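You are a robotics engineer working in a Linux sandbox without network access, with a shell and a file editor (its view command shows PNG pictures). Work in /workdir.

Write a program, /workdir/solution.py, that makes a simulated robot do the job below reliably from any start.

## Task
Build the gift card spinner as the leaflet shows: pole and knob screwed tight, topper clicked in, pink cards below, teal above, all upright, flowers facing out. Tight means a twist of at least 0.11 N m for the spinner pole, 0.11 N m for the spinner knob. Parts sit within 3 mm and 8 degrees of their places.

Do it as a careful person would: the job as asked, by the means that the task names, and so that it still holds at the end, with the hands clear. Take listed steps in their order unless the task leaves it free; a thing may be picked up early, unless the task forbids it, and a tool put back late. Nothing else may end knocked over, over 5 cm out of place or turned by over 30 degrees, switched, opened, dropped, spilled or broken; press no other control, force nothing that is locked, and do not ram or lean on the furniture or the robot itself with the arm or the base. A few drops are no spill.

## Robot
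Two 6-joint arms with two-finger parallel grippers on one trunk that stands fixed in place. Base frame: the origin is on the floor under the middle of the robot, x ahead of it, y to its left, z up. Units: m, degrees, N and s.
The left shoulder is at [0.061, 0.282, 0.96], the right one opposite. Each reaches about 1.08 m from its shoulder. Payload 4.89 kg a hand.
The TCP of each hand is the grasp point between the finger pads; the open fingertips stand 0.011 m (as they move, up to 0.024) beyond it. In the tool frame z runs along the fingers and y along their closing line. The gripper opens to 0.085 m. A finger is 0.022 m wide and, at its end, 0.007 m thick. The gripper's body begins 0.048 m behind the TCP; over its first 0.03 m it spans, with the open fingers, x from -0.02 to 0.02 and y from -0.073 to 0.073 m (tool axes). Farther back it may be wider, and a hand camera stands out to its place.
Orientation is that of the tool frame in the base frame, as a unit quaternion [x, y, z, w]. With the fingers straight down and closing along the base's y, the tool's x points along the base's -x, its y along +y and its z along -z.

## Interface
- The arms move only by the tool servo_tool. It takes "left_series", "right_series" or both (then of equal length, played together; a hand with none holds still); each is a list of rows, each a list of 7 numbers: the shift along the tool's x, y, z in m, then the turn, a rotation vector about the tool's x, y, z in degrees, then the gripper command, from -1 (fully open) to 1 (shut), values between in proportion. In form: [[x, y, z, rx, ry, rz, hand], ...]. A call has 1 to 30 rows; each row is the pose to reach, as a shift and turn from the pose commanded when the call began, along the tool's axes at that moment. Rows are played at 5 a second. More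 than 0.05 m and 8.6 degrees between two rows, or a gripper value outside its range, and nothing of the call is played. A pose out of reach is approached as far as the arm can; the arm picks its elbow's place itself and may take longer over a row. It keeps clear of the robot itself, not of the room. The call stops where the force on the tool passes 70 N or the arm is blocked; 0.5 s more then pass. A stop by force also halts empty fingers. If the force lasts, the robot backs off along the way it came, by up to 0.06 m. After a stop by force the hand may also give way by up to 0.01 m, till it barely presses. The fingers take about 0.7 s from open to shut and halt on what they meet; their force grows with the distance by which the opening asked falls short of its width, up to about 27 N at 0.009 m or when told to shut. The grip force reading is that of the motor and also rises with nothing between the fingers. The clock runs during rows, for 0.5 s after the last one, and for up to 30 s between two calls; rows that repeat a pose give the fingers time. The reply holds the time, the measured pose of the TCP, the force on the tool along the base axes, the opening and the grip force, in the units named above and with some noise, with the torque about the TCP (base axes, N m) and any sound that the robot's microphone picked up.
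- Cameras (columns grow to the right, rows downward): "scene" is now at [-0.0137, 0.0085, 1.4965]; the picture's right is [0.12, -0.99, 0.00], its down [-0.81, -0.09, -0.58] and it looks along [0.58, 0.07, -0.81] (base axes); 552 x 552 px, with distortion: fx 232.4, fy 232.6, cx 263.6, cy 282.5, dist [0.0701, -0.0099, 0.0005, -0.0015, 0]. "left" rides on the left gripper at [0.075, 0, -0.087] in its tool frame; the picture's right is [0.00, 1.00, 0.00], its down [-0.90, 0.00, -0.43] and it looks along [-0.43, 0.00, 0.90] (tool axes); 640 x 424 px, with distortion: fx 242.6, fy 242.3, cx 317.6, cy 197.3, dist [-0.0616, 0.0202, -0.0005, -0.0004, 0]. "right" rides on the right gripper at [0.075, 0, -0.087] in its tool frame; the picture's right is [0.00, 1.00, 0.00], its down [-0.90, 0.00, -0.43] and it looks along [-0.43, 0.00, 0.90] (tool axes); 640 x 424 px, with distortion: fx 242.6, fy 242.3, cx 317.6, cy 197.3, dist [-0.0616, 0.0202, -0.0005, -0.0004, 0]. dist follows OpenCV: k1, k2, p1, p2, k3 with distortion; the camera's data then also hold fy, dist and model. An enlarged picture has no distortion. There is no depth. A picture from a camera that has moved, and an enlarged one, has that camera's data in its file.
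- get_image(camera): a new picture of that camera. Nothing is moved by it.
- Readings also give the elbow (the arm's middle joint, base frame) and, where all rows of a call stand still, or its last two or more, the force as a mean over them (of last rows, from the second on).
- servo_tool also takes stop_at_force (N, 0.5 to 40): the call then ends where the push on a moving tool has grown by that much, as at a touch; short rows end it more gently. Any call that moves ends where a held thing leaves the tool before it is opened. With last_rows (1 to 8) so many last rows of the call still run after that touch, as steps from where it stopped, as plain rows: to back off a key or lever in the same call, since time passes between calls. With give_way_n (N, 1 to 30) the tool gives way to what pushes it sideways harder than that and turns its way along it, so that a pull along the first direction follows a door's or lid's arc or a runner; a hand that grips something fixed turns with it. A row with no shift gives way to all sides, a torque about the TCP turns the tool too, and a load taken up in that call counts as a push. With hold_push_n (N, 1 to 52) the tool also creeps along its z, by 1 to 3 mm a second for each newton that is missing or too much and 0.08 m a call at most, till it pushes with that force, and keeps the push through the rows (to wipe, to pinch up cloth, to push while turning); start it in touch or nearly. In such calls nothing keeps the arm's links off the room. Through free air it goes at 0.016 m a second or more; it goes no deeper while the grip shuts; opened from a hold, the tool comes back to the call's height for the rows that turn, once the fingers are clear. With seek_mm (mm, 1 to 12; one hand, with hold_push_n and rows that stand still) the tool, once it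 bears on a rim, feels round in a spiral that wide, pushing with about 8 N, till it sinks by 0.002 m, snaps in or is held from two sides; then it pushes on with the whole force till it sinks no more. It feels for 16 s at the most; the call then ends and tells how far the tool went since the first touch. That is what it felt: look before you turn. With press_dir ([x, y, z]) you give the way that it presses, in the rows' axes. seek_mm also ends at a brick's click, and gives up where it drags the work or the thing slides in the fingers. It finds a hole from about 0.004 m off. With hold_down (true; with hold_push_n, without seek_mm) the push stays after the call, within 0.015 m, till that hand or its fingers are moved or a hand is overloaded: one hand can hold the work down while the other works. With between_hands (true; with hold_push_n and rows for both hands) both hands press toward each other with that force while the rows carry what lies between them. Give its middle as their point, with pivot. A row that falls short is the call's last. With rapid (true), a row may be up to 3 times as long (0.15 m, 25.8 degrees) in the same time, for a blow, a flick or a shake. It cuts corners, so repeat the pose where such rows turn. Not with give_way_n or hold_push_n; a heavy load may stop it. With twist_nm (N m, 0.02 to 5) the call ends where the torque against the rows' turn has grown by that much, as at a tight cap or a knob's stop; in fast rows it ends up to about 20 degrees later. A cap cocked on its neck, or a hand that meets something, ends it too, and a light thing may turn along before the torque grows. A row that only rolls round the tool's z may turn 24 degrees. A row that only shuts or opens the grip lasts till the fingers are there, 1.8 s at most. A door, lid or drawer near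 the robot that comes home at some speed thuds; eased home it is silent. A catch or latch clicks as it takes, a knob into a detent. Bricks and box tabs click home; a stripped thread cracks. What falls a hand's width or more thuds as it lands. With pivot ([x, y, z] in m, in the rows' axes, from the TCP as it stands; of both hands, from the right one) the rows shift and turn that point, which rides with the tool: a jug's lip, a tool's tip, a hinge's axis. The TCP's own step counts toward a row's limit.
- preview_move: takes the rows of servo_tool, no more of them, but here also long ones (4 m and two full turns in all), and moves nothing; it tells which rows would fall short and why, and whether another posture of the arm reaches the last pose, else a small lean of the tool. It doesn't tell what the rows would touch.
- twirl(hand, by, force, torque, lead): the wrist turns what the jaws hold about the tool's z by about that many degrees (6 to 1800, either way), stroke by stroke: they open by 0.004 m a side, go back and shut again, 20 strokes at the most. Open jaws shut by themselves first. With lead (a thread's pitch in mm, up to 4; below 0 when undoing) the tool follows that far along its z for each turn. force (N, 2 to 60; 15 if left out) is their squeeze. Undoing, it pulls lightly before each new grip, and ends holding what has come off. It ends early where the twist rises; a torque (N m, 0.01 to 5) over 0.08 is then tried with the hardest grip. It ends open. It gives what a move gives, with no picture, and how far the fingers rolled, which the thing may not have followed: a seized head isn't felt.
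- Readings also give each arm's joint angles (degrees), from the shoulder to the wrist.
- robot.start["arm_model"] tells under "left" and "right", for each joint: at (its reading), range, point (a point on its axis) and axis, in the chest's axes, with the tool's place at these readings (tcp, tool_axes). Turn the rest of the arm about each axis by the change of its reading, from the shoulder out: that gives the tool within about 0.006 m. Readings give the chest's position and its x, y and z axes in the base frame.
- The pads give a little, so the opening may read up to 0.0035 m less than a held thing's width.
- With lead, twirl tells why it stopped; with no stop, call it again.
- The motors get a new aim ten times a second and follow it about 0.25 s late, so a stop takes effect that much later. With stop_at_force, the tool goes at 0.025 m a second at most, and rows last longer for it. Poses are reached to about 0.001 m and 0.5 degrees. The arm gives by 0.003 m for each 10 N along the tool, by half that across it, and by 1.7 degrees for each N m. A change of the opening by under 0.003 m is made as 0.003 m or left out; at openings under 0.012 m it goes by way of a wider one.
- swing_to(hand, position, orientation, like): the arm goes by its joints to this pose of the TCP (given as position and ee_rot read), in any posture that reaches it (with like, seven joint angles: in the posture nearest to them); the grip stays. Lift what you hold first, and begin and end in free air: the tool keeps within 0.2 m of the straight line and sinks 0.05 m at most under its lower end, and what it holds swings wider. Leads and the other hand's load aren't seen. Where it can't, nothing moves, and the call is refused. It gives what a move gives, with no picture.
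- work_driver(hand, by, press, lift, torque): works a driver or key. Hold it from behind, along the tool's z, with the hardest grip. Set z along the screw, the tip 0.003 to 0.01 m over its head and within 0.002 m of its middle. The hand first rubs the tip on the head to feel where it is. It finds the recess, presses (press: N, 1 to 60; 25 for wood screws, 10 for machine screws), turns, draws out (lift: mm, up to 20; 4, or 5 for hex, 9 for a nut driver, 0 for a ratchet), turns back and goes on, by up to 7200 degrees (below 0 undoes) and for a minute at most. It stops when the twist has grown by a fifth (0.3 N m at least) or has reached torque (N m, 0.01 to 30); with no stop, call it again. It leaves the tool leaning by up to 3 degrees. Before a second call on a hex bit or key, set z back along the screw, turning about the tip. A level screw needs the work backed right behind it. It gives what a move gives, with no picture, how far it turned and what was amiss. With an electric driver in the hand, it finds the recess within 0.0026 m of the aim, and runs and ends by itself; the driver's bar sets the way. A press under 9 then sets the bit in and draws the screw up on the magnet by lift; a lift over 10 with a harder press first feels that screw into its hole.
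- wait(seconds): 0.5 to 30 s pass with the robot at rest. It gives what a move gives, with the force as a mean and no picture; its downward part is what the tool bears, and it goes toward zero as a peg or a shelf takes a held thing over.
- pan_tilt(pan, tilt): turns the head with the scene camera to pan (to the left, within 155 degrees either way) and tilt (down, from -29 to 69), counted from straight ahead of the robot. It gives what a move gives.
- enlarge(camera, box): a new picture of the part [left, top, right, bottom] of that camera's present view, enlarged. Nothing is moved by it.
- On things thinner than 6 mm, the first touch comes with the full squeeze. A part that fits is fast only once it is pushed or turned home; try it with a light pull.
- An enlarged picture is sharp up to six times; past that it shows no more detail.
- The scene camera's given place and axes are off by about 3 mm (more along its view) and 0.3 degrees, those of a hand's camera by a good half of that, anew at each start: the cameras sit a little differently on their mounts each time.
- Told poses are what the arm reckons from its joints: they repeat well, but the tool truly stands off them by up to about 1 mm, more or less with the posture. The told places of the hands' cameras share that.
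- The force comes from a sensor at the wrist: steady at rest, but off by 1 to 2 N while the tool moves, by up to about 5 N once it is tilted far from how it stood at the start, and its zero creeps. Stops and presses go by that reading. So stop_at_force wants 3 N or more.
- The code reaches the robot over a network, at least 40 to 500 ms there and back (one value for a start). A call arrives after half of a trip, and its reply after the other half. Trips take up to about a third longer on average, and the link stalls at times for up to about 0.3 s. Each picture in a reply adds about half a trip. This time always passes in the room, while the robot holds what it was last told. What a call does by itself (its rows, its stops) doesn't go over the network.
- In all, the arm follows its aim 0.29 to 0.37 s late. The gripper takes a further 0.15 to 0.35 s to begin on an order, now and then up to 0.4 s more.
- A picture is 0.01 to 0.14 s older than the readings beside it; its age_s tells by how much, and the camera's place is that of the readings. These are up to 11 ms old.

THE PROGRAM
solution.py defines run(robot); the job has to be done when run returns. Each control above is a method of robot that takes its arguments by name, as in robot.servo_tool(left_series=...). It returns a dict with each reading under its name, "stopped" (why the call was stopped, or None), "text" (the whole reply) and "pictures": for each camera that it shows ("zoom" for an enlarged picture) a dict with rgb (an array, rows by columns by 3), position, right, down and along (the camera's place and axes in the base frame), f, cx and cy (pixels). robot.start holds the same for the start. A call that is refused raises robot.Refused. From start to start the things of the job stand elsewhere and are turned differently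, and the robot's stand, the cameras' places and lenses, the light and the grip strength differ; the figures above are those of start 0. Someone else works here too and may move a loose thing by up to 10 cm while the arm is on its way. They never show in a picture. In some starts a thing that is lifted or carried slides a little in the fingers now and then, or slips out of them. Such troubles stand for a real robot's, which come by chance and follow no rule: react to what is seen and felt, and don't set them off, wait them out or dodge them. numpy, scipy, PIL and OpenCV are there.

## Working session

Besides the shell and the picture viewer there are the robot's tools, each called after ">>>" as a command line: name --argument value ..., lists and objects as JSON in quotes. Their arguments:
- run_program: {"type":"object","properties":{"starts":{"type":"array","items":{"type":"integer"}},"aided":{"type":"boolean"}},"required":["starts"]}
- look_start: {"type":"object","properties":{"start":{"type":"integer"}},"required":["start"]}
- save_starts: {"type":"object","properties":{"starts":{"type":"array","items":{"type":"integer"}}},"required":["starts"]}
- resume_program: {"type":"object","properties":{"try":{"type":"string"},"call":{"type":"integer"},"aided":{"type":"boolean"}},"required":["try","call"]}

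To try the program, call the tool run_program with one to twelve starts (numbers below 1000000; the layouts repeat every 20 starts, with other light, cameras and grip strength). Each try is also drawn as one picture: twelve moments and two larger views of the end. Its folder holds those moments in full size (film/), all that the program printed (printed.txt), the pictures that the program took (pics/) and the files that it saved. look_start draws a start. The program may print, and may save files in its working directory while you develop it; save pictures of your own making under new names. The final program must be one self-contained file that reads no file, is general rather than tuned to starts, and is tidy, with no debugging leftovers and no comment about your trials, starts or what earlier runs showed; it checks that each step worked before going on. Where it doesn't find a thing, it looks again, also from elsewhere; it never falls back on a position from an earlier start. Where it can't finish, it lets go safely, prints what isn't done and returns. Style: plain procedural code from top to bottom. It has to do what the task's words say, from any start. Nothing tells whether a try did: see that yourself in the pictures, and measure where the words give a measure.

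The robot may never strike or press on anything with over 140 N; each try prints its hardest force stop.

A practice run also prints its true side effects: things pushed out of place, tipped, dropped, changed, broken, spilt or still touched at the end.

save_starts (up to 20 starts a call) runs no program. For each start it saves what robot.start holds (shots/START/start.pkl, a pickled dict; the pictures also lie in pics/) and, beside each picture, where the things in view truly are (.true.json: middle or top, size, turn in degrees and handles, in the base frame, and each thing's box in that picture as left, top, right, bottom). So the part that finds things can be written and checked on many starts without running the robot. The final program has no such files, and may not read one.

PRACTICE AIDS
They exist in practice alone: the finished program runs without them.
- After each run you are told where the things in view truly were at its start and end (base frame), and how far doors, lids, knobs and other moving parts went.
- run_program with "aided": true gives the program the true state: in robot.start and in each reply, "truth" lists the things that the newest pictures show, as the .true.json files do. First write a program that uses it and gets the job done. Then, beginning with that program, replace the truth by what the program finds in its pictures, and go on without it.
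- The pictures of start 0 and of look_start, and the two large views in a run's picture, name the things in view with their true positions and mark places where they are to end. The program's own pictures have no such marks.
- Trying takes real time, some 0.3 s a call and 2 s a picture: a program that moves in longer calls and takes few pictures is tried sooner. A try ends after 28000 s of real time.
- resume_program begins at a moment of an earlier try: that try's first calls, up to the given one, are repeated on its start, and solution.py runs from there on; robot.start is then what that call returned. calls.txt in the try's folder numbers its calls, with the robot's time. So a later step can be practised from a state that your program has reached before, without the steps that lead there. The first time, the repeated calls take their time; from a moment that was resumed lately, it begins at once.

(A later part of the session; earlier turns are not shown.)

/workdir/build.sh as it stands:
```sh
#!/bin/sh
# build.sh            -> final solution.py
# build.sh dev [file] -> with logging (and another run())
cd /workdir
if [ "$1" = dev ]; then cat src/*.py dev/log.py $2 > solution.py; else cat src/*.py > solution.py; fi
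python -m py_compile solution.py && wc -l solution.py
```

```bash
cd /workdir && cat src/f_move.py src/g_survey.py src/h_plan.py
```

```text
# ---------------------------------------------------------------- moving and looking

def call(control, **arguments):
    reply = getattr(STATE["robot"], control)(**arguments)
    if "left_position" in reply:
        STATE["reading"] = reply
    return reply


def tool_of(hand):
    reading = STATE["reading"]
    return frame(reading[hand + "_position"], Rotation.from_quat(reading[hand + "_ee_rot"]).as_matrix())


def width_of(hand):
    return min(STATE["reading"][hand + "_grip_width"], WIDE)


def load_of(hand):
    """The shape of what the hand holds, and its pose in the tool frame."""
    for thing in things_that_are("held"):
        if thing["hand"] == hand:
            return MODELS[thing["kind"]], thing["held"]
    return None


def play(hand, poses, **options):
    """Moves the tool through the poses. Gives the reason if the robot stopped on the way."""
    start, command = tool_of(hand), 1 - 2 * STATE[hand]["opening"] / WIDE
    while poses:
        count = 30 if len(poses) <= 23 else 20
        steps = [inverse(start) @ pose for pose in poses[:count]]
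        rows = [[*step[:3, 3], *Rotation.from_matrix(step[:3, :3]).as_rotvec(degrees=True), command] for step in steps]
        stopped = call("servo_tool", **{hand + "_series": np.array(rows).tolist()}, **options)["stopped"]
        if stopped:
            return stopped
        start, poses = poses[:count][-1], poses[count:]
    return None


def follow(hand, poses):
    """Moves through the poses and comes to rest at the last."""
    stopped = play(hand, poses + poses[-1:] * 2) if poses else None
    if stopped:
        raise Trouble(f"the {hand} hand was stopped: {stopped}")
    if poses and np.linalg.norm(tool_of(hand)[:3, 3] - poses[-1][:3, 3]) > 0.012:
        raise Trouble(f"the {hand} hand fell short of its goal")


def glide(hand, goal, step=0.03):
    follow(hand, between(hand, tool_of(hand), goal, step))


def creep(hand, goal, force=5):
    """Moves slowly toward the goal. Gives the reason if the tool met something on the way."""
    start = tool_of(hand)
    rows = int(np.linalg.norm(goal[:3, 3] - start[:3, 3]) / 0.003) + 1
    return play(hand, [frame(place, goal[:3, :3]) for place in np.linspace(start[:3, 3], goal[:3, 3], rows + 1)[1:]]
                + [goal], stop_at_force=force)


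def travel(hand, goal):
    other = "left" if hand == "right" else "right"
    if apart(tool_of(other)[:3, 3], parking(other)[:3, 3]) > 0.02 and not np.allclose(goal, parking(hand)):
        travel(other, parking(other))
    follow(hand, route(hand, tool_of(hand), goal, width_of(hand), load_of(hand)))


def parking(hand):
    return tool_pose([0.42, 0.5 * HANDS[hand], 1.08])


def set_opening(hand, opening):
    STATE[hand]["opening"] = min(opening, WIDE)
    play(hand, [tool_of(hand)])


def raised(pose, height):
    return frame(height * Z) @ pose


def camera_axes(picture):
    return Rotation.from_matrix(np.transpose([picture["right"], picture["down"], picture["along"]])).as_matrix()


def look(hand, points=None):
    """An enlarged picture that takes in the points, or all that is seen before the fingers."""
    state, box, load = STATE[hand], [106, 0, 534, 284], load_of(hand)
    solids = hand_model(round(width_of(hand) * 1000))["solids"][:-2]
    if points is None:
        solids = solids + ([planes @ inverse(load[1]) for planes in load[0]["solids"]] if load else [])
    else:
        pixels = project({**state["lens"], "into": inverse(tool_of(hand) @ state["mount"])}, points)
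        middle = np.clip((pixels.min(0) + pixels.max(0)) / 2, [54, 36], [586, 388])
        half = np.maximum(0.55 * np.ptp(pixels, axis=0) + 12, [54, 36])
        box = [int(value) for value in np.clip([*middle - half, *middle + half], 0, [640, 424] * 2)]
    picture = call("enlarge", camera=hand, box=box)["pictures"]["zoom"]
    tool = frame(tool_of(hand)[:3, 3], camera_axes(picture) @ state["mount"][:3, :3].T)
    view = make_view(picture, tool, state["mount"], solids, state["table colour"])
    state["table colour"] = view["table_colour"]
    return view


def look_at(hand, *things):
    for thing in things_that_are("held"):
        thing["pose"] = tool_of(thing["hand"]) @ thing["held"]
    return look(hand, np.vstack([apply(thing["pose"], MODELS[thing["kind"]]["probes"]) for thing in things]))


# ---------------------------------------------------------------- getting to know the table

# Where the left hand stands to survey the table (x, y, yaw, pitch); the right hand stands opposite.
LOOKOUTS = [(0.6, 0.08, 0, 0), (0.58, 0.36, 0, 5), (0.78, 0.34, 0, 5), (0.8, 0.38, -130, 0), (0.75, 0.1, -50, 0)]


def view_from(hand, x, y, yaw=0, pitch=0, height=1.08):
    tool = within_reach(hand, tool_pose([x, y * HANDS[hand], height], yaw * HANDS[hand], pitch))
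    while clearance(hand, tool, WIDE, obstacles(), load_of(hand)) < ROOM and tool[0, 3] > 0.4:
        tool[0, 3] -= 0.01
    travel(hand, tool)
    return look(hand)


def survey(variant):
    """Pictures of the whole table, taken from other places for each variant."""
    views = []
    for hand in HANDS:
        if not load_of(hand):
            set_opening(hand, WIDE)
        views += [view_from(hand, x - 0.04 * variant, y + 0.07 * variant, yaw + 25 * variant, pitch)
                  for x, y, yaw, pitch in LOOKOUTS]
    return views


def calibrate(hand):
    """Finds how the hand's camera truly sits, from a picture of the open finger pads."""
    set_opening(hand, WIDE)
    for lookout in LOOKOUTS:
        view_from(hand, *lookout)
        view = {**look(hand, apply(tool_of(hand), PADS["points"])), "hand": ([], np.eye(4))}
        freedoms = [shift(axis, 0.005) for axis in view["tool"][:3, :3].T]
        tool, mark = max((fit(PADS, view["tool"] @ frame(depth * Z), [view], freedoms, rounds=4)
                          for depth in (-0.004, 0, 0.004)), key=lambda result: result[1])
        if mark > 0.45:
            STATE[hand]["mount"] = inverse(tool) @ view["pose"]
            return
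    raise Trouble(f"the {hand} camera does not show its fingers")


def missing():
    kinds = [thing["kind"] for thing in STATE["things"]]
    return {kind: count - kinds.count(kind) for kind, count in COUNTS.items() if kinds.count(kind) < count}


def forget(thing):
    STATE["things"] = [other for other in STATE["things"] if other is not thing]


def search_area():
    """The cells of the grid that an arm reaches and that no board covers."""
    cells = np.c_[GRID.reshape(-1, 2), np.full(GRID[..., 0].size, TABLE + 0.001)]
    area = np.min([np.linalg.norm(cells - arm_base(hand), axis=1) for hand in HANDS], axis=0) < 1.1
    for board in STATE["boards"]:
        area &= distances(*board, cells) > 0
    return area.reshape(GRID.shape[:2])


def find_spinner(views):
    """Shifts all that is built to where the foot is seen now. A bare foot counts as loose again."""
    built = spinner_parts()
    feet = search("foot", views, [], search_area())
    if not feet or feet[0]["mark"] < FOUND:
        return False
    way = frame(feet[0]["pose"][:3, 3] - built[0]["pose"][:3, 3])
    for thing in built:
        thing.update(pose=way @ thing["pose"], state="built" if len(built) > 1 else "loose")
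    return True


def take_stock():
    """Surveys the table, from more places if need be, till each thing that is missing or in doubt has been found."""
    views = []
    for variant in (0, 1, -1):
        if not STATE["in doubt"] and set(missing()) <= {"block"}:
            break
        views += survey(variant)
        STATE["boards"] = find_boards(views)
        STATE["things"] = [thing for thing in STATE["things"] if thing["state"] != "loose" or not thing.get("new")]
        if things_that_are("built") and not find_spinner(views):
            continue
        for thing in things_that_are("loose"):
            near = nearest_views(views, middle_of(thing["kind"], thing["pose"]))
            if measure([thing], near, level_freedoms(thing["kind"], thing["pose"], 0.003, 3), 1) < FOUND:
                forget(thing)
        for kind, count in missing().items():
            matches = search(kind, views, STATE["things"], search_area())[:count]
            STATE["things"] += [{**match, "new": True} for match in matches if match["mark"] > FOUND]
        STATE["in doubt"] = False
    for thing in STATE["things"]:
        if thing.pop("new", False) and thing["kind"] in CARDS and thing["pose"][2, 2] > 0.9:
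            thing["pose"] = thing["pose"] @ frame(axes=turn(Z, 180 * (thing["pose"][0, 0] > 0)))
            STATE["slots"].append(thing["pose"])
    if STATE["in doubt"] or set(missing()) - {"block"}:
        raise Trouble("not to be found: " + (", ".join(missing()) or "the spinner"))
    if STATE["table"] is None:
        STATE["table"] = ConvexHull(footprints(obstacles()[len(STATE["boards"]):])).equations


def begin(robot):
    STATE.update(robot=robot, reading=robot.start, things=[], boards=[], slots=[], table=None)
    STATE["in doubt"] = True
    for hand in HANDS:
        picture = robot.start["pictures"][hand]
        STATE[hand] = {"opening": WIDE, "table colour": None,
                       "lens": {"f": picture["f"], "centre": np.array([picture["cx"], picture["cy"]])},
                       "mount": inverse(tool_of(hand)) @ frame(picture["position"], camera_axes(picture))}


# ---------------------------------------------------------------- planning how to carry a thing

# For each kind of thing: the height on its z at which the pads take it, and its width there.
GRIPS = {"foot": (0.048, 0.01), "carousel": (0.027, 0.024), "pink": (0.066, 0.056), "teal": (0.066, 0.056),
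         "topper": (0.042, 0.0555), "ring": (0.0155, 0.03), "pole": (0.074, 0.025), "knob": (0.024, 0.028)}
# For each part: how far it slides from its first touch to its seat, how much of that is screwed or pressed,
# and by how much the fingers may lean while they put it in.
FITTINGS = {"ring": (0.059, 0, 0), "carousel": (0.047, 0, 0), "pole": (0.012, 0.005, 0), "knob": (0.012, 0.007, 0),
            "pink": (0.022, 0, 50), "teal": (0.022, 0, 50), "topper": (0.014, 0.004, 65)}
SLACK = 0.016


def fingertips(kind, tool):
    """The height of the lowest corner of the fingertips, when they hold the thing."""
    return apply(tool, [(x, 0, finger_tip(GRIPS[kind][1])) for x in (-0.011, 0.011)])[:, 2].min()


def grip_pose(kind, pose, yaw, pitch):
    height, width = GRIPS[kind]
    tool = tool_pose(apply(pose, height * Z), yaw, pitch) @ frame((0.012 - finger_tip(width)) * Z)
    return raised(tool, max(0, TABLE + 0.0015 - fingertips(kind, tool)))


def rise_over(kind, pose, tool):
    """How far the tool has to rise for the fingertips to be over the thing."""
    return apply(pose, MODELS[kind]["probes"])[:, 2].max() + 0.012 - fingertips(kind, tool)


def strain(hand, tool, rise):
    """A cost for how hard the pose is on the arm; infinite if it, or the pose that much over it, is out of reach."""
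    if not (reaches(hand, tool, 0.004) and reaches(hand, raised(tool, rise), 0.004)):
        return np.inf
    _, stretch, roll = arm_shape(hand, tool)
    return (tool_angles(tool)[1] / 30) ** 2 + (roll / 170) ** 4 + (stretch / 0.8) ** 12


def crowding(hand, tool, kind, around):
    room = min(clearance(hand, tool, GRIPS[kind][1] + SLACK, around), 0.03)
    return 0.02 / room if room > 0.002 else np.inf


def grips_for(thing):
    """The grips that can be had on the thing as it is: cost, hand, and the tool's pose in the thing's frame.
    A lying thing may be taken a little askew, for the closing jaws turn it straight."""
    kind, pose = thing["kind"], thing["pose"]
    if thing["state"] == "held":
        return [(0, thing["hand"], inverse(thing["held"]))]
    step, grips = MODELS[kind]["period"] or (30 if spins(kind, pose) else 180), []
    around, fingers = obstacles([thing]), hand_model(round(1000 * (GRIPS[kind][1] + SLACK)))
    skews = (0, -15, 15) if pose[2, 2] < 0.9 else (0,)
    for yaw, skew, pitch in itertools.product(range(0, 360, step), skews, range(-60, 41, 10)):
        tool = grip_pose(kind, pose, heading(pose[:3, 1]) - 90 + yaw + skew, pitch)
        if gap(fingers, tool, MODELS[kind], pose) > 0.002:
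            for hand in HANDS:
                cost = strain(hand, tool, rise_over(kind, pose, tool)) + abs(skew) / 2
                cost += crowding(hand, tool, kind, around) if cost < np.inf else 0
                grips += [(cost, hand, inverse(pose) @ tool)] * int(cost < np.inf)
    return grips


def best_way(thing, grips, goals):
    """The cheapest way to take the thing to one of the goals with one grip; its cost is infinite if there is none.
    A goal is the thing that it is to sit on, or None for the table, and the pose relative to that."""
    kind, ways = thing["kind"], []
    for (cost, hand, grip), (host, seat) in itertools.product(grips, goals):
        tool = (host["pose"] if host else np.eye(4)) @ seat @ grip
        least, most = (-FITTINGS[kind][2] - 9, FITTINGS[kind][2] + 9) if host else (-65, 45)
        lowest = TABLE - 0.02 * (thing["state"] == "held")
        if abs(tool[2, 1]) < 0.1 and least < tool_angles(tool)[1] < most and fingertips(kind, tool) > lowest:
            rise = FITTINGS[kind][0] + 0.012 if host else 0.03
            ways.append({"cost": cost + strain(hand, tool, rise), "thing": thing, "hand": hand, "grip": grip,
                         "host": host, "seat": seat, "rise": rise, "tool": tool})
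    best, around = {"cost": np.inf}, obstacles([thing])
    for way in sorted(ways, key=lambda way: way["cost"]):
        if way["cost"] + 0.6 >= best["cost"]:
            break
        way["cost"] += crowding(way["hand"], way["tool"], kind, around)
        best = cheapest([best, way])
    return best


def cheapest(ways):
    return min(ways, key=lambda way: way["cost"], default={"cost": np.inf})


def footprints(bodies):
    return np.vstack([apply(pose, shape["probes"])[:, :2] for shape, pose in bodies])


def table_cells():
    """Places that are surely on the table, for they lie among the things that stood on it; and by how far."""
    cells = GRID[::3, ::3].reshape(-1, 2)
    inset = -(cells @ STATE["table"][:, :2].T + STATE["table"][:, 2]).max(1)
    return cells[inset > 0.015], inset[inset > 0.015]


def free_spots(thing, reserved):
    """A few places within easy reach where the thing has room, the best first."""
    (cells, inset), radius = table_cells(), np.linalg.norm(MODELS[thing["kind"]]["probes"][:, :2], axis=1).max()
    room = cKDTree(footprints(obstacles([thing]) + reserved)).query(cells)[0] - radius
    reach = np.min([np.linalg.norm(cells - arm_base(hand)[:2], axis=1) for hand in HANDS], axis=0)
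    worth = (np.minimum(room, 0.08) + np.minimum(inset, 0.05) - 0.5 * np.maximum(reach - 0.74, 0)
             - 0.08 * np.linalg.norm(cells - thing["pose"][:2, 3], axis=1))
    worth[(room < max(0.018, 0.045 - radius)) | (reach > 0.84) | (reach < 0.5)] = -np.inf
    spots = []
    while len(spots) < 8 and worth.max() > -np.inf:
        spots.append(cells[worth.argmax()])
        worth[np.linalg.norm(cells - spots[-1], axis=1) < 0.06] = -np.inf
    return spots


def places_to_rest(thing, reserved):
    """For one spot after another: groups of like goals, and the goals that stand there. Cards go into empty slots."""
    kind = thing["kind"]
    if kind in CARDS:
        yield [[(None, slot @ frame(axes=turn(Z, yaw)))] for slot in STATE["slots"] for yaw in (0, 180)
               if all(apart(slot[:3, 3], card["pose"][:3, 3]) > 0.03 for card in things_that_are("loose", *CARDS))], []
        return
    for spot in free_spots(thing, reserved):
        goals = [(None, resting(kind, stance, spot, yaw)) for stance in STANCES[kind] for yaw in range(0, 360, 30)]
        standing = [goal for goal in goals if goal[1][2, 2] > 0.9]
        yield [standing] + [[goal] for goal in goals if goal[1][2, 2] < 0.9], standing


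def cost_from(thing, pose, onward, standing):
    """What it would cost to take the thing from this pose to an onward goal, or first to stand it up."""
    now = dict(thing)
    thing.update(pose=pose, state="loose")
    grips = grips_for(thing)
    costs = [best_way(thing, grips, onward)["cost"], 100]
    if pose[2, 2] < 0.9:
        costs.append(best_way(thing, grips, standing)["cost"] + 15)
    thing.update(now)
    return min(costs)


def way_to_table(thing, onward=(), reserved=()):
    """The best way to set the thing down with room round it, so that it can go on to the onward goals."""
    grips, best = grips_for(thing), {"cost": np.inf}
    for groups, standing in places_to_rest(thing, list(reserved)):
        for way in (best_way(thing, grips, goals) for goals in groups):
            if onward and way["cost"] < best["cost"]:
                way["cost"] += cost_from(thing, way["seat"], onward, standing)
            best = cheapest([best, way])
        if best["cost"] < 15:
            break
    if best["cost"] == np.inf:
        raise Trouble(f"no hand can take the {thing['kind']} anywhere")
    return best


def place_for_foot(foot):
    """The nearest place at which both arms reach all round the spinner, and the loose parts that are in its way."""
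    cells, inset = table_cells()
    cells, inset = np.vstack([foot["pose"][:2, 3], cells]), np.r_[1, inset]
    parts = things_that_are("loose", "carousel", "ring", "pole", "knob", "topper")
    in_way = np.array([np.linalg.norm(cells - middle_of(part["kind"], part["pose"])[:2], axis=1)
                       < (0.15 if part["kind"] == "carousel" else 0.122) for part in parts])
    reach = np.max([np.linalg.norm(cells - arm_base(hand)[:2], axis=1) for hand in HANDS], axis=0)
    room = cKDTree(footprints(obstacles([foot, *parts]))).query(cells)[0]
    cost = (np.linalg.norm(cells - cells[0], axis=1) + 0.2 * in_way.sum(0) + 20 * np.maximum(reach - 0.8, 0)
            + 100 * np.maximum(0.095 - room, 0) + 8 * np.maximum(0.06 - inset, 0))
    cost[0] -= 0.12
    best = cost.argmin()
    return cells[best], [part for part, flags in zip(parts, in_way) if flags[best]]
```

```bash
cd /workdir && cat src/i_handle.py src/j_job.py dev/log.py
```

```text
# ---------------------------------------------------------------- handling

def find_closely(hand, thing, reach, swing):
    """Measures a loose thing anew in a close picture, which it gives."""
    view = look_at(hand, thing)
    if measure([thing], [view], level_freedoms(thing["kind"], thing["pose"], reach, swing)) < SEEN:
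        forget(thing)
        raise Trouble(f"the {thing['kind']} is not where it was")
    return view


def pick_up(way):
    """Tells whether it took the thing; it does not if the thing turns out to lie the other way round."""
    thing, hand, grip = way["thing"], way["hand"], way["grip"]
    kind, width = thing["kind"], GRIPS[thing["kind"]][1]
    rise = rise_over(kind, thing["pose"], thing["pose"] @ grip)
    set_opening(hand, width + SLACK)
    travel(hand, raised(thing["pose"] @ grip, rise))
    if put_right_way_round(thing, find_closely(hand, thing, 0.012, 15)):
        return False
    glide(hand, raised(thing["pose"] @ grip, rise))
    touch = creep(hand, thing["pose"] @ grip)
    find_closely(hand, thing, 0.005, 6)
    miss = inverse(thing["pose"] @ grip) @ tool_of(hand)
    if np.linalg.norm(miss[:3, 3]) > 0.005:
        raise Trouble(f"the fingers do not get round the {kind}: {touch}")
    if np.linalg.norm(miss[:3, 3]) > 0.0007:
        creep(hand, thing["pose"] @ grip)
    set_opening(hand, max(width - 0.012, 0))
    if not -0.005 < width_of(hand) - width < 0.003:
        raise Trouble(f"the jaws read {width_of(hand):.3f} m on the {kind}")
    tool, pose = tool_of(hand), thing["pose"]
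    skew = 0 if spins(kind, pose) else wrap(heading(tool[:3, 1]) - heading(pose[:3, 1]), 90)
    held = inverse(tool) @ moved(pose, apply(pose, GRIPS[kind][0] * Z), twist(Z, skew))
    thing.update(state="held", hand=hand, held=frame(held[:3, 3] * [1, 0, 1], held[:3, :3]))
    draw_out(hand)
    return True


def draw_out(hand):
    """Raises the hand straight up till it and its load are clear of what is round them."""
    for rise in np.arange(0.02, 0.1, 0.01):
        tool = raised(tool_of(hand), rise)
        if clearance(hand, tool, width_of(hand), obstacles(), load_of(hand)) > 0.006 or not reaches(hand, tool, 0.003):
            break
    glide(hand, tool, 0.008)


def check_hold(thing):
    """Measures how the thing sits in the fingers. It counts as having slid only if that explains the picture better."""
    view = look_at(thing["hand"], thing)
    thing["pose"] = view["tool"] @ thing["held"]
    across, closing, along = view["tool"][:3, :3].T
    still = measure([thing], [view], [shift(across, 0.0005), shift(closing, 0.0007), twist(across, 0.7)])
    slid = measure([thing], [view], [shift(across, 0.008), shift(along, 0.008), twist(closing, 12)], 1.1 * still)
    if max(still, slid) < SEEN:
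        raise Trouble(f"the {thing['kind']} is not seen in the fingers")
    thing["held"] = inverse(view["tool"]) @ thing["pose"]


def tier_of(carousel):
    return [carousel] + [thing for thing in STATE["things"] if thing.get("host") is carousel and thing["kind"] in CARDS]


def sight_spinner(view):
    """Measures where the spinner's axis is, and how its topmost carousel is turned."""
    built = spinner_parts()
    carousels = [thing for thing in built if thing["kind"] == "carousel"]
    measure(built, [view], [shift(X, 0.008), shift(Y, 0.008)])
    if carousels:
        measure(tier_of(carousels[-1]), [view], [twist(Z, 30)])
    if measure(built, [view], [shift(X, 0.002), shift(Y, 0.002)]) < SEEN:
        STATE["in doubt"] = True
        raise Trouble("the spinner is not where it was")


def goal_of(way):
    """The tool's pose that puts the thing, as it sits in the fingers now, at its goal."""
    return (way["host"]["pose"] if way["host"] else np.eye(4)) @ way["seat"] @ inverse(way["thing"]["held"])


def bring_over(way):
    """Carries the thing over its goal and lines it up by what the camera shows."""
    thing, hand = way["thing"], way["hand"]
    travel(hand, raised(goal_of(way), way["rise"]))
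    for _ in range(3):
        check_hold(thing)
        if way["host"]:
            sight_spinner(look_at(hand, *spinner_parts()))
        step = inverse(tool_of(hand)) @ raised(goal_of(way), way["rise"])
        glide(hand, raised(goal_of(way), way["rise"]), 0.01)
        if np.linalg.norm(step[:3, 3]) < 0.004:
            break


def slide_in(way):
    """Lowers the part onto its seat, and feels for the opening where it bears on a rim."""
    hand, kind = way["hand"], way["thing"]["kind"]
    goal = raised(goal_of(way), FITTINGS[kind][1])
    for _ in range(5):
        creep(hand, frame([*tool_of(hand)[:2, 3], goal[2, 3] - 0.003], goal[:3, :3]), 4)
        if tool_of(hand)[2, 3] < goal[2, 3] + 0.003:
            return
        play(hand, [tool_of(hand)] * 3, hold_push_n=8, seek_mm=3, press_dir=(-tool_of(hand)[2, :3]).tolist())
        if apart(tool_of(hand)[:3, 3], goal[:3, 3]) > 0.006:
            break
    raise Trouble(f"the {kind} does not go in")


def let_go(thing):
    hand, kind = thing["hand"], thing["kind"]
    thing.update(state="loose", pose=tool_of(hand) @ thing["held"])
    set_opening(hand, GRIPS[kind][1] + SLACK)
    glide(hand, within_reach(hand, raised(tool_of(hand), rise_over(kind, thing["pose"], tool_of(hand))), 0), 0.012)


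def screw_tight(hand):
    for _ in range(5):
        stopped = call("twirl", hand=hand, by=1800, force=20, torque=0.2, lead=1.25)["stopped"]
        STATE[hand]["opening"] = width_of(hand)
        if stopped:
            return "torque" in stopped
    return False


def press_home(hand, topper):
    """Presses on the sign's top edge with the shut fingertips."""
    top, yaw = apply(topper["pose"], 0.055 * Z), heading(topper["pose"][:3, 0])
    tool = min((tool_pose(top + finger_tip(0) * Z, yaw + half) for half in (0, 180)),
               key=lambda tool: abs(arm_shape(hand, tool)[2]))
    travel(hand, raised(tool, 0.02))
    set_opening(hand, 0)
    creep(hand, raised(tool, -0.004))
    play(hand, [tool_of(hand)] * 15, hold_push_n=35)
    glide(hand, raised(tool, 0.03), 0.012)


def height_off_seat(way):
    """Looks at the spinner and tells how far the part stands over its seat; None if it is not seen there."""
    thing, hand = way["thing"], way["hand"]
    sight_spinner(look_at(hand, thing, *spinner_parts()))
    thing["pose"] = seat = way["host"]["pose"] @ way["seat"]
    view = look_at(hand, thing)
    if thing["kind"] in CARDS:
        measure([thing], [view], [shift(seat[:3, 0], 0.002), shift(seat[:3, 1], 0.002), twist(seat[:3, 1], 5)])
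    seated = measure([thing], [view], [shift(Z, 0.001)])
    proud = measure([thing], [view], [shift(Z, 0.015)], 1.1 * seated)
    return thing["pose"][2, 3] - seat[2, 3] if max(seated, proud) > SEEN else None


def carry(way):
    """Takes the thing to its goal. Tells whether it is now built in."""
    thing, hand, host = way["thing"], way["hand"], way["host"]
    kind = thing["kind"]
    if thing["state"] != "held" and not pick_up(way):
        return False
    bring_over(way)
    if not host:
        creep(hand, raised(goal_of(way), -0.004), 4)
        if tool_of(hand)[2, 3] > goal_of(way)[2, 3] + 0.005 and fingertips(kind, tool_of(hand)) > TABLE + 0.003:
            STATE["in doubt"] = True
            raise Trouble(f"the {kind} meets something over the table")
        let_go(thing)
        thing["pose"] = way["seat"]
        return False
    slide_in(way)
    tight = screw_tight(hand) if kind in ("pole", "knob") else True
    let_go(thing)
    if kind == "topper":
        press_home(hand, thing)
    height = height_off_seat(way)
    if height is None:
        forget(thing)
        raise Trouble(f"the {kind} is not seen on the spinner")
    if height > 0.0025 or not tight:
        raise Trouble(f"the {kind} is not home: it stands {1000 * height:.0f} mm over its seat")
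    thing.update(state="built", host=host, pose=host["pose"] @ way["seat"])
    return True


# ---------------------------------------------------------------- the job

ORDER = ["ring", "carousel", "pole"] + ["pink"] * 4 + ["carousel", "knob"] + ["teal"] * 4 + ["topper"]
SEATS = {"ring": 0.016, "carousel": 0.028, "pole": 0.063, "knob": 0.178}


def set_up_foot():
    """One step toward a foot that stands where both arms reach round it. Tells whether it stands there."""
    foot = next(thing for thing in STATE["things"] if thing["kind"] == "foot")
    spot, in_way = place_for_foot(foot)
    goals = [(None, resting("foot", STANCES["foot"][0], spot, yaw)) for yaw in range(0, 360, 30)]
    held = things_that_are("held")
    if foot["state"] == "loose" and apart(spot, foot["pose"][:3, 3]) < 0.004 and not in_way and not held:
        foot["state"] = "built"
        return True
    thing = (held + in_way + [foot])[0]
    way = best_way(foot, grips_for(foot), goals) if thing is foot else {"cost": np.inf}
    carry(way if way["cost"] < np.inf else way_to_table(thing, reserved=[(MODELS["foot"], goals[0][1])]))
    return False


def seats_for(kind):
    """The goals for the next part of a kind, in one list for each place that is still empty."""
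    foot, carousels = things_that_are("built", "foot")[0], things_that_are("built", "carousel")
    top = max(carousels, key=lambda thing: thing["pose"][2, 3], default=None)
    if kind in CARDS:
        return [[(top, raised(pocket, 0.004))] for pocket in POCKETS
                if all(apart(apply(top["pose"], pocket[:3, 3]), card["pose"][:3, 3]) > 0.02 for card in tier_of(top))]
    if kind == "topper" or kind == "carousel" and top:
        height = 0.0565 if kind == "topper" else 0.115
        return [[(top, frame(height * Z, turn(Z, yaw))) for yaw in range(0, 360, 90)]]
    return [[(foot, frame(SEATS[kind] * Z, turn(Z, yaw))) for yaw in range(0, 360, 30)]]


def add_part(kind):
    """One step toward the next part: into its place if one grip does that, else onto a handier spot.
    Of several places, it fills first the one that the fewest parts can reach. Tells whether the part is in."""
    loose, axis, places = things_that_are("loose", kind), spinner_parts()[0]["pose"][:3, 3], seats_for(kind)
    things = things_that_are("held") or [thing for thing in loose if apart(thing["pose"][:3, 3], axis) < 0.07] or loose
    grips = [grips_for(thing) for thing in things]
    ways = [[best_way(thing, its, goals) for thing, its in zip(things, grips)] for goals in places]
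    ways = [[way for way in row if way["cost"] < np.inf] for row in ways]
    if any(ways):
        return carry(cheapest(min(filter(None, ways), key=lambda row: sum(way["cost"] < 12 for way in row))))
    return carry(way_to_table(max(zip(things, grips), key=lambda pair: len(pair[1]))[0], sum(places, [])))


def back_off():
    """After a mishap: finds out what the hands still hold, and raises them."""
    for hand in HANDS:
        for thing in things_that_are("held"):
            if thing["hand"] == hand and abs(width_of(hand) - GRIPS[thing["kind"]][1]) > 0.006:
                forget(thing)
        if not load_of(hand) and STATE[hand]["opening"] < width_of(hand) + 0.002:
            set_opening(hand, width_of(hand) + SLACK)
        if tool_of(hand)[2, 3] < 1.05:
            draw_out(hand)


def build():
    """Takes one step after another, and gives up after ten in a row that add nothing to the spinner."""
    idle = 0
    while len(spinner_parts()) <= len(ORDER):
        try:
            take_stock()
            added = add_part(ORDER[len(spinner_parts()) - 1]) if spinner_parts() else set_up_foot()
        except Trouble as trouble:
            print("Setback:", trouble)
            back_off()
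            added = False
        idle = 0 if added else idle + 1
        if idle == 10:
            raise Trouble("no headway is made")


def run(robot):
    begin(robot)
    try:
        for hand in HANDS:
            calibrate(hand)
        build()
        print("The spinner is built.")
    except (Trouble, robot.Refused) as trouble:
        print("Not done:", ", ".join(ORDER[max(len(spinner_parts()) - 1, 0):]), "-", trouble)
    for hand in HANDS:
        travel(hand, parking(hand))


# ================= dev logging
import json as _json, time as _time, traceback as _tb, pickle as _pickle
np.set_printoptions(precision=4, suppress=True, linewidth=200)
_LOG = {'n': 0, 'v': 0, 't0': _time.time(), 'truth': {}}
_NAMES = {'spinner foot':'foot','bearing ring':'ring','card carousel':'carousel','spinner pole':'pole','spinner knob':'knob','price topper':'topper','gift card pack':'card','sign block':'block'}
def log(*a):
    with open('log.txt', 'a') as f:
        print('[%d %.0fs]' % (_LOG['n'], STATE['reading'].get('time_s', 0) if STATE else 0), *a, file=f)
def brief(p): 
    y, pi = tool_angles(p); return '(%.4f %.4f %.4f y%.1f p%.1f)' % (*p[:3, 3], y, pi)
def tb(p): return '(%.4f %.4f %.4f x%.1f t%.1f/%.0f)' % (*p[:3, 3], heading(p[:3, 0]), np.degrees(np.arccos(np.clip(p[2, 2], -1, 1))), heading(p[:3, 2]))
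def mm(v): return '[' + ' '.join('%.1f' % (1000 * x) for x in v) + ']'
_call = call
def call(control, **kw):
    _LOG['n'] += 1
    r = _call(control, **kw)
    _LOG['last'] = r
    extra = [l for l in r['text'].split('\n') if not l.startswith(('left_', 'right_', 'chest', 'head', 'time_s')) and 'joints allow' not in l and l.strip()]
    extra = [e.replace('the force on the tool changed by as much as was asked', 'TOUCH').split('; the commanded pose')[0] for e in extra]
    if control != 'enlarge' and (r['stopped'] or extra): log('   reply', control, [e[:230] for e in extra] or r['stopped'], {k: v for k, v in r.items() if 'sound' in k} or '')
    return r
_look = look
def look(hand, points=None):
    v = _look(hand, points); r = _LOG['last']
    d = {k: np.array(x).tolist() for k, x in r['pictures']['zoom'].items() if k not in ('rgb', 'model')}
    d['read'] = {k: x for k, x in STATE['reading'].items() if k.startswith(('left_', 'right_', 'time'))}
    d.update(truth=r.get('truth'), side=hand, mount=STATE[hand]['mount'].tolist(), table=np.array(STATE[hand]['table colour']).tolist(), call=_LOG['n'])
    _LOG['v'] += 1; v['n'] = _LOG['n']; v['truth'] = r.get('truth') or []
    _json.dump(d, open('v%03d.json' % _LOG['n'], 'w'))
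    return v
def _things(): return [dict(kind=t['kind'], pose=t['pose'].tolist(), state=t['state']) for t in STATE['things']]
_fit = fit
def fit(shape, pose, views, freedoms, others=(), **kw):
    q, m = _fit(shape, pose, views, freedoms, others, **kw)
    _LOG['fit'] = (pose, q, m)
    return q, m
_measure = measure
def measure(things, views, freedoms, least=SEEN):
    before = _things()
    m = _measure(things, views, freedoms, least); p, q, _ = _LOG['fit']
    if not views: return m
    t = things[0]; d = inverse(p) @ q; move = (q - p)[:3, 3]
    if t['state'] == 'held': move = tool_of(t['hand'])[:3, :3].T @ move
    tr = [x for x in views[0]['truth'] if _NAMES.get(x['name']) == ('card' if t['kind'] in CARDS else t['kind'])]
    mid = middle_of(t['kind'], q); tr = min(tr, key=lambda x: np.linalg.norm(x['centre'] - mid)) if tr else None
    log('  fit', t['state'], t['kind'] + '+%d' % (len(things) - 1) * (len(things) > 1), 'v%d' % views[0]['n'], tb(q), 'd', mm(move), '%.1fdeg' % np.degrees(Rotation.from_matrix(d[:3, :3]).magnitude()), 'mark %.2f' % m + '!' * (m <= least),
        'true%s t%d' % (mm(tr['centre'] - mid), tr['tilt']) if tr else '')
    with open('fits.jsonl', 'a') as f: print(_json.dumps(dict(views=[v['n'] for v in views], which=[i for i, x in enumerate(STATE['things']) if among(x, things)], first=[x is t for x in STATE['things']].index(True), before=before, slots=np.array(STATE['slots']).tolist(), motion=(q @ inverse(p)).tolist(), mark=m, freedoms=np.array(freedoms).tolist())), file=f)
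    return m
_search = search
def search(kind, views, *a, **kw):
    f = _search(kind, views, *a, **kw)
    tr = {tuple(x['centre']) for v in views for x in v['truth'] if _NAMES.get(x['name']) == ('card' if kind in CARDS else kind)}
    err = lambda x: '%.0f' % (1000 * min(np.linalg.norm(c - middle_of(kind, x['pose'])) for c in tr)) if tr else ''
    log('  search', kind, [v.get('n') for v in views], [(np.round(middle_of(kind, x['pose']), 3).tolist(), round(float(x['mark']), 2), err(x)) for x in f[:COUNTS[kind] + 1]])
    return f
_calibrate = calibrate
def calibrate(hand):
    _calibrate(hand); log('  mount', hand, mm(STATE[hand]['mount'][:3, 3]), '%.2f' % _LOG['fit'][2])
_play = play
def play(hand, poses, **options):
    s = _play(hand, poses, **options)
    if options: log('  play', {k: v for k, v in options.items() if k != 'press_dir'}, 'off', mm((tool_of(hand) - poses[-1])[:3, 3]), 'F', STATE['reading'][hand + '_contact_force'], 'M', STATE['reading'][hand + '_moment'])
    return s
_follow = follow
def follow(hand, poses):
    try: _follow(hand, poses)
    except Trouble:
        log('  FOLLOW', len(poses), brief(poses[0]), brief(poses[-1]), 'at', brief(tool_of(hand)), _LOG['last']['text'].replace('\n', ' | ')); raise
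_set_opening = set_opening
def set_opening(hand, opening):
    _set_opening(hand, opening)
    if opening < width_of(hand) - .003: log('  grip %.4f' % width_of(hand), STATE['reading'][hand + '_gripper_force'], 'F', STATE['reading'][hand + '_contact_force'])
_carry = carry
def carry(way):
    t = way['thing']
    log('CARRY', t['kind'], t['state'], way['hand'], brief(t['pose'] @ way['grip']), '->', 'SPINNER' if way['host'] else 'table', brief(way['tool']), 'cost %.1f' % way['cost'])
    return _carry(way)
_prw = put_right_way_round
def put_right_way_round(thing, view):
    extra = np.round(seam_strengths(thing['pose'], view), 3) if thing['kind'] == 'knob' else np.round(flower_on(thing['pose'], view), 3) if thing['kind'] in CARDS else ''
    r = _prw(thing, view)
    if r or len(extra): log('  way round', r, extra)
    return r
_take_stock = take_stock
def take_stock():
    _pickle.dump({k: ({a: b for a, b in v.items() if a != 'pictures'} if k == 'reading' else v) for k, v in STATE.items() if k != 'robot'}, open('s%03d.pkl' % _LOG['n'], 'wb'))
    _take_stock()
_back_off = back_off
def back_off():
    log('TROUBLE', _tb.format_exc().strip().split('\n')[-1]); _LOG['troubles'] = _LOG.get('troubles', 0) + 1
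    if _LOG['troubles'] > MOST_TROUBLES: raise RuntimeError('dev: too many troubles')
    _back_off()
MOST_TROUBLES = 5
_run = run
def run(robot):
    try: _run(robot)
    except Exception:
        log(_tb.format_exc()); print('EXC', _tb.format_exc().strip().split('\n')[-1])
    log('END built', len(things_that_are('built')), 'real %.0f' % (_time.time() - _LOG['t0']))
```

```bash
cd /workdir && ./build.sh dev
```

```text
1480 solution.py
```

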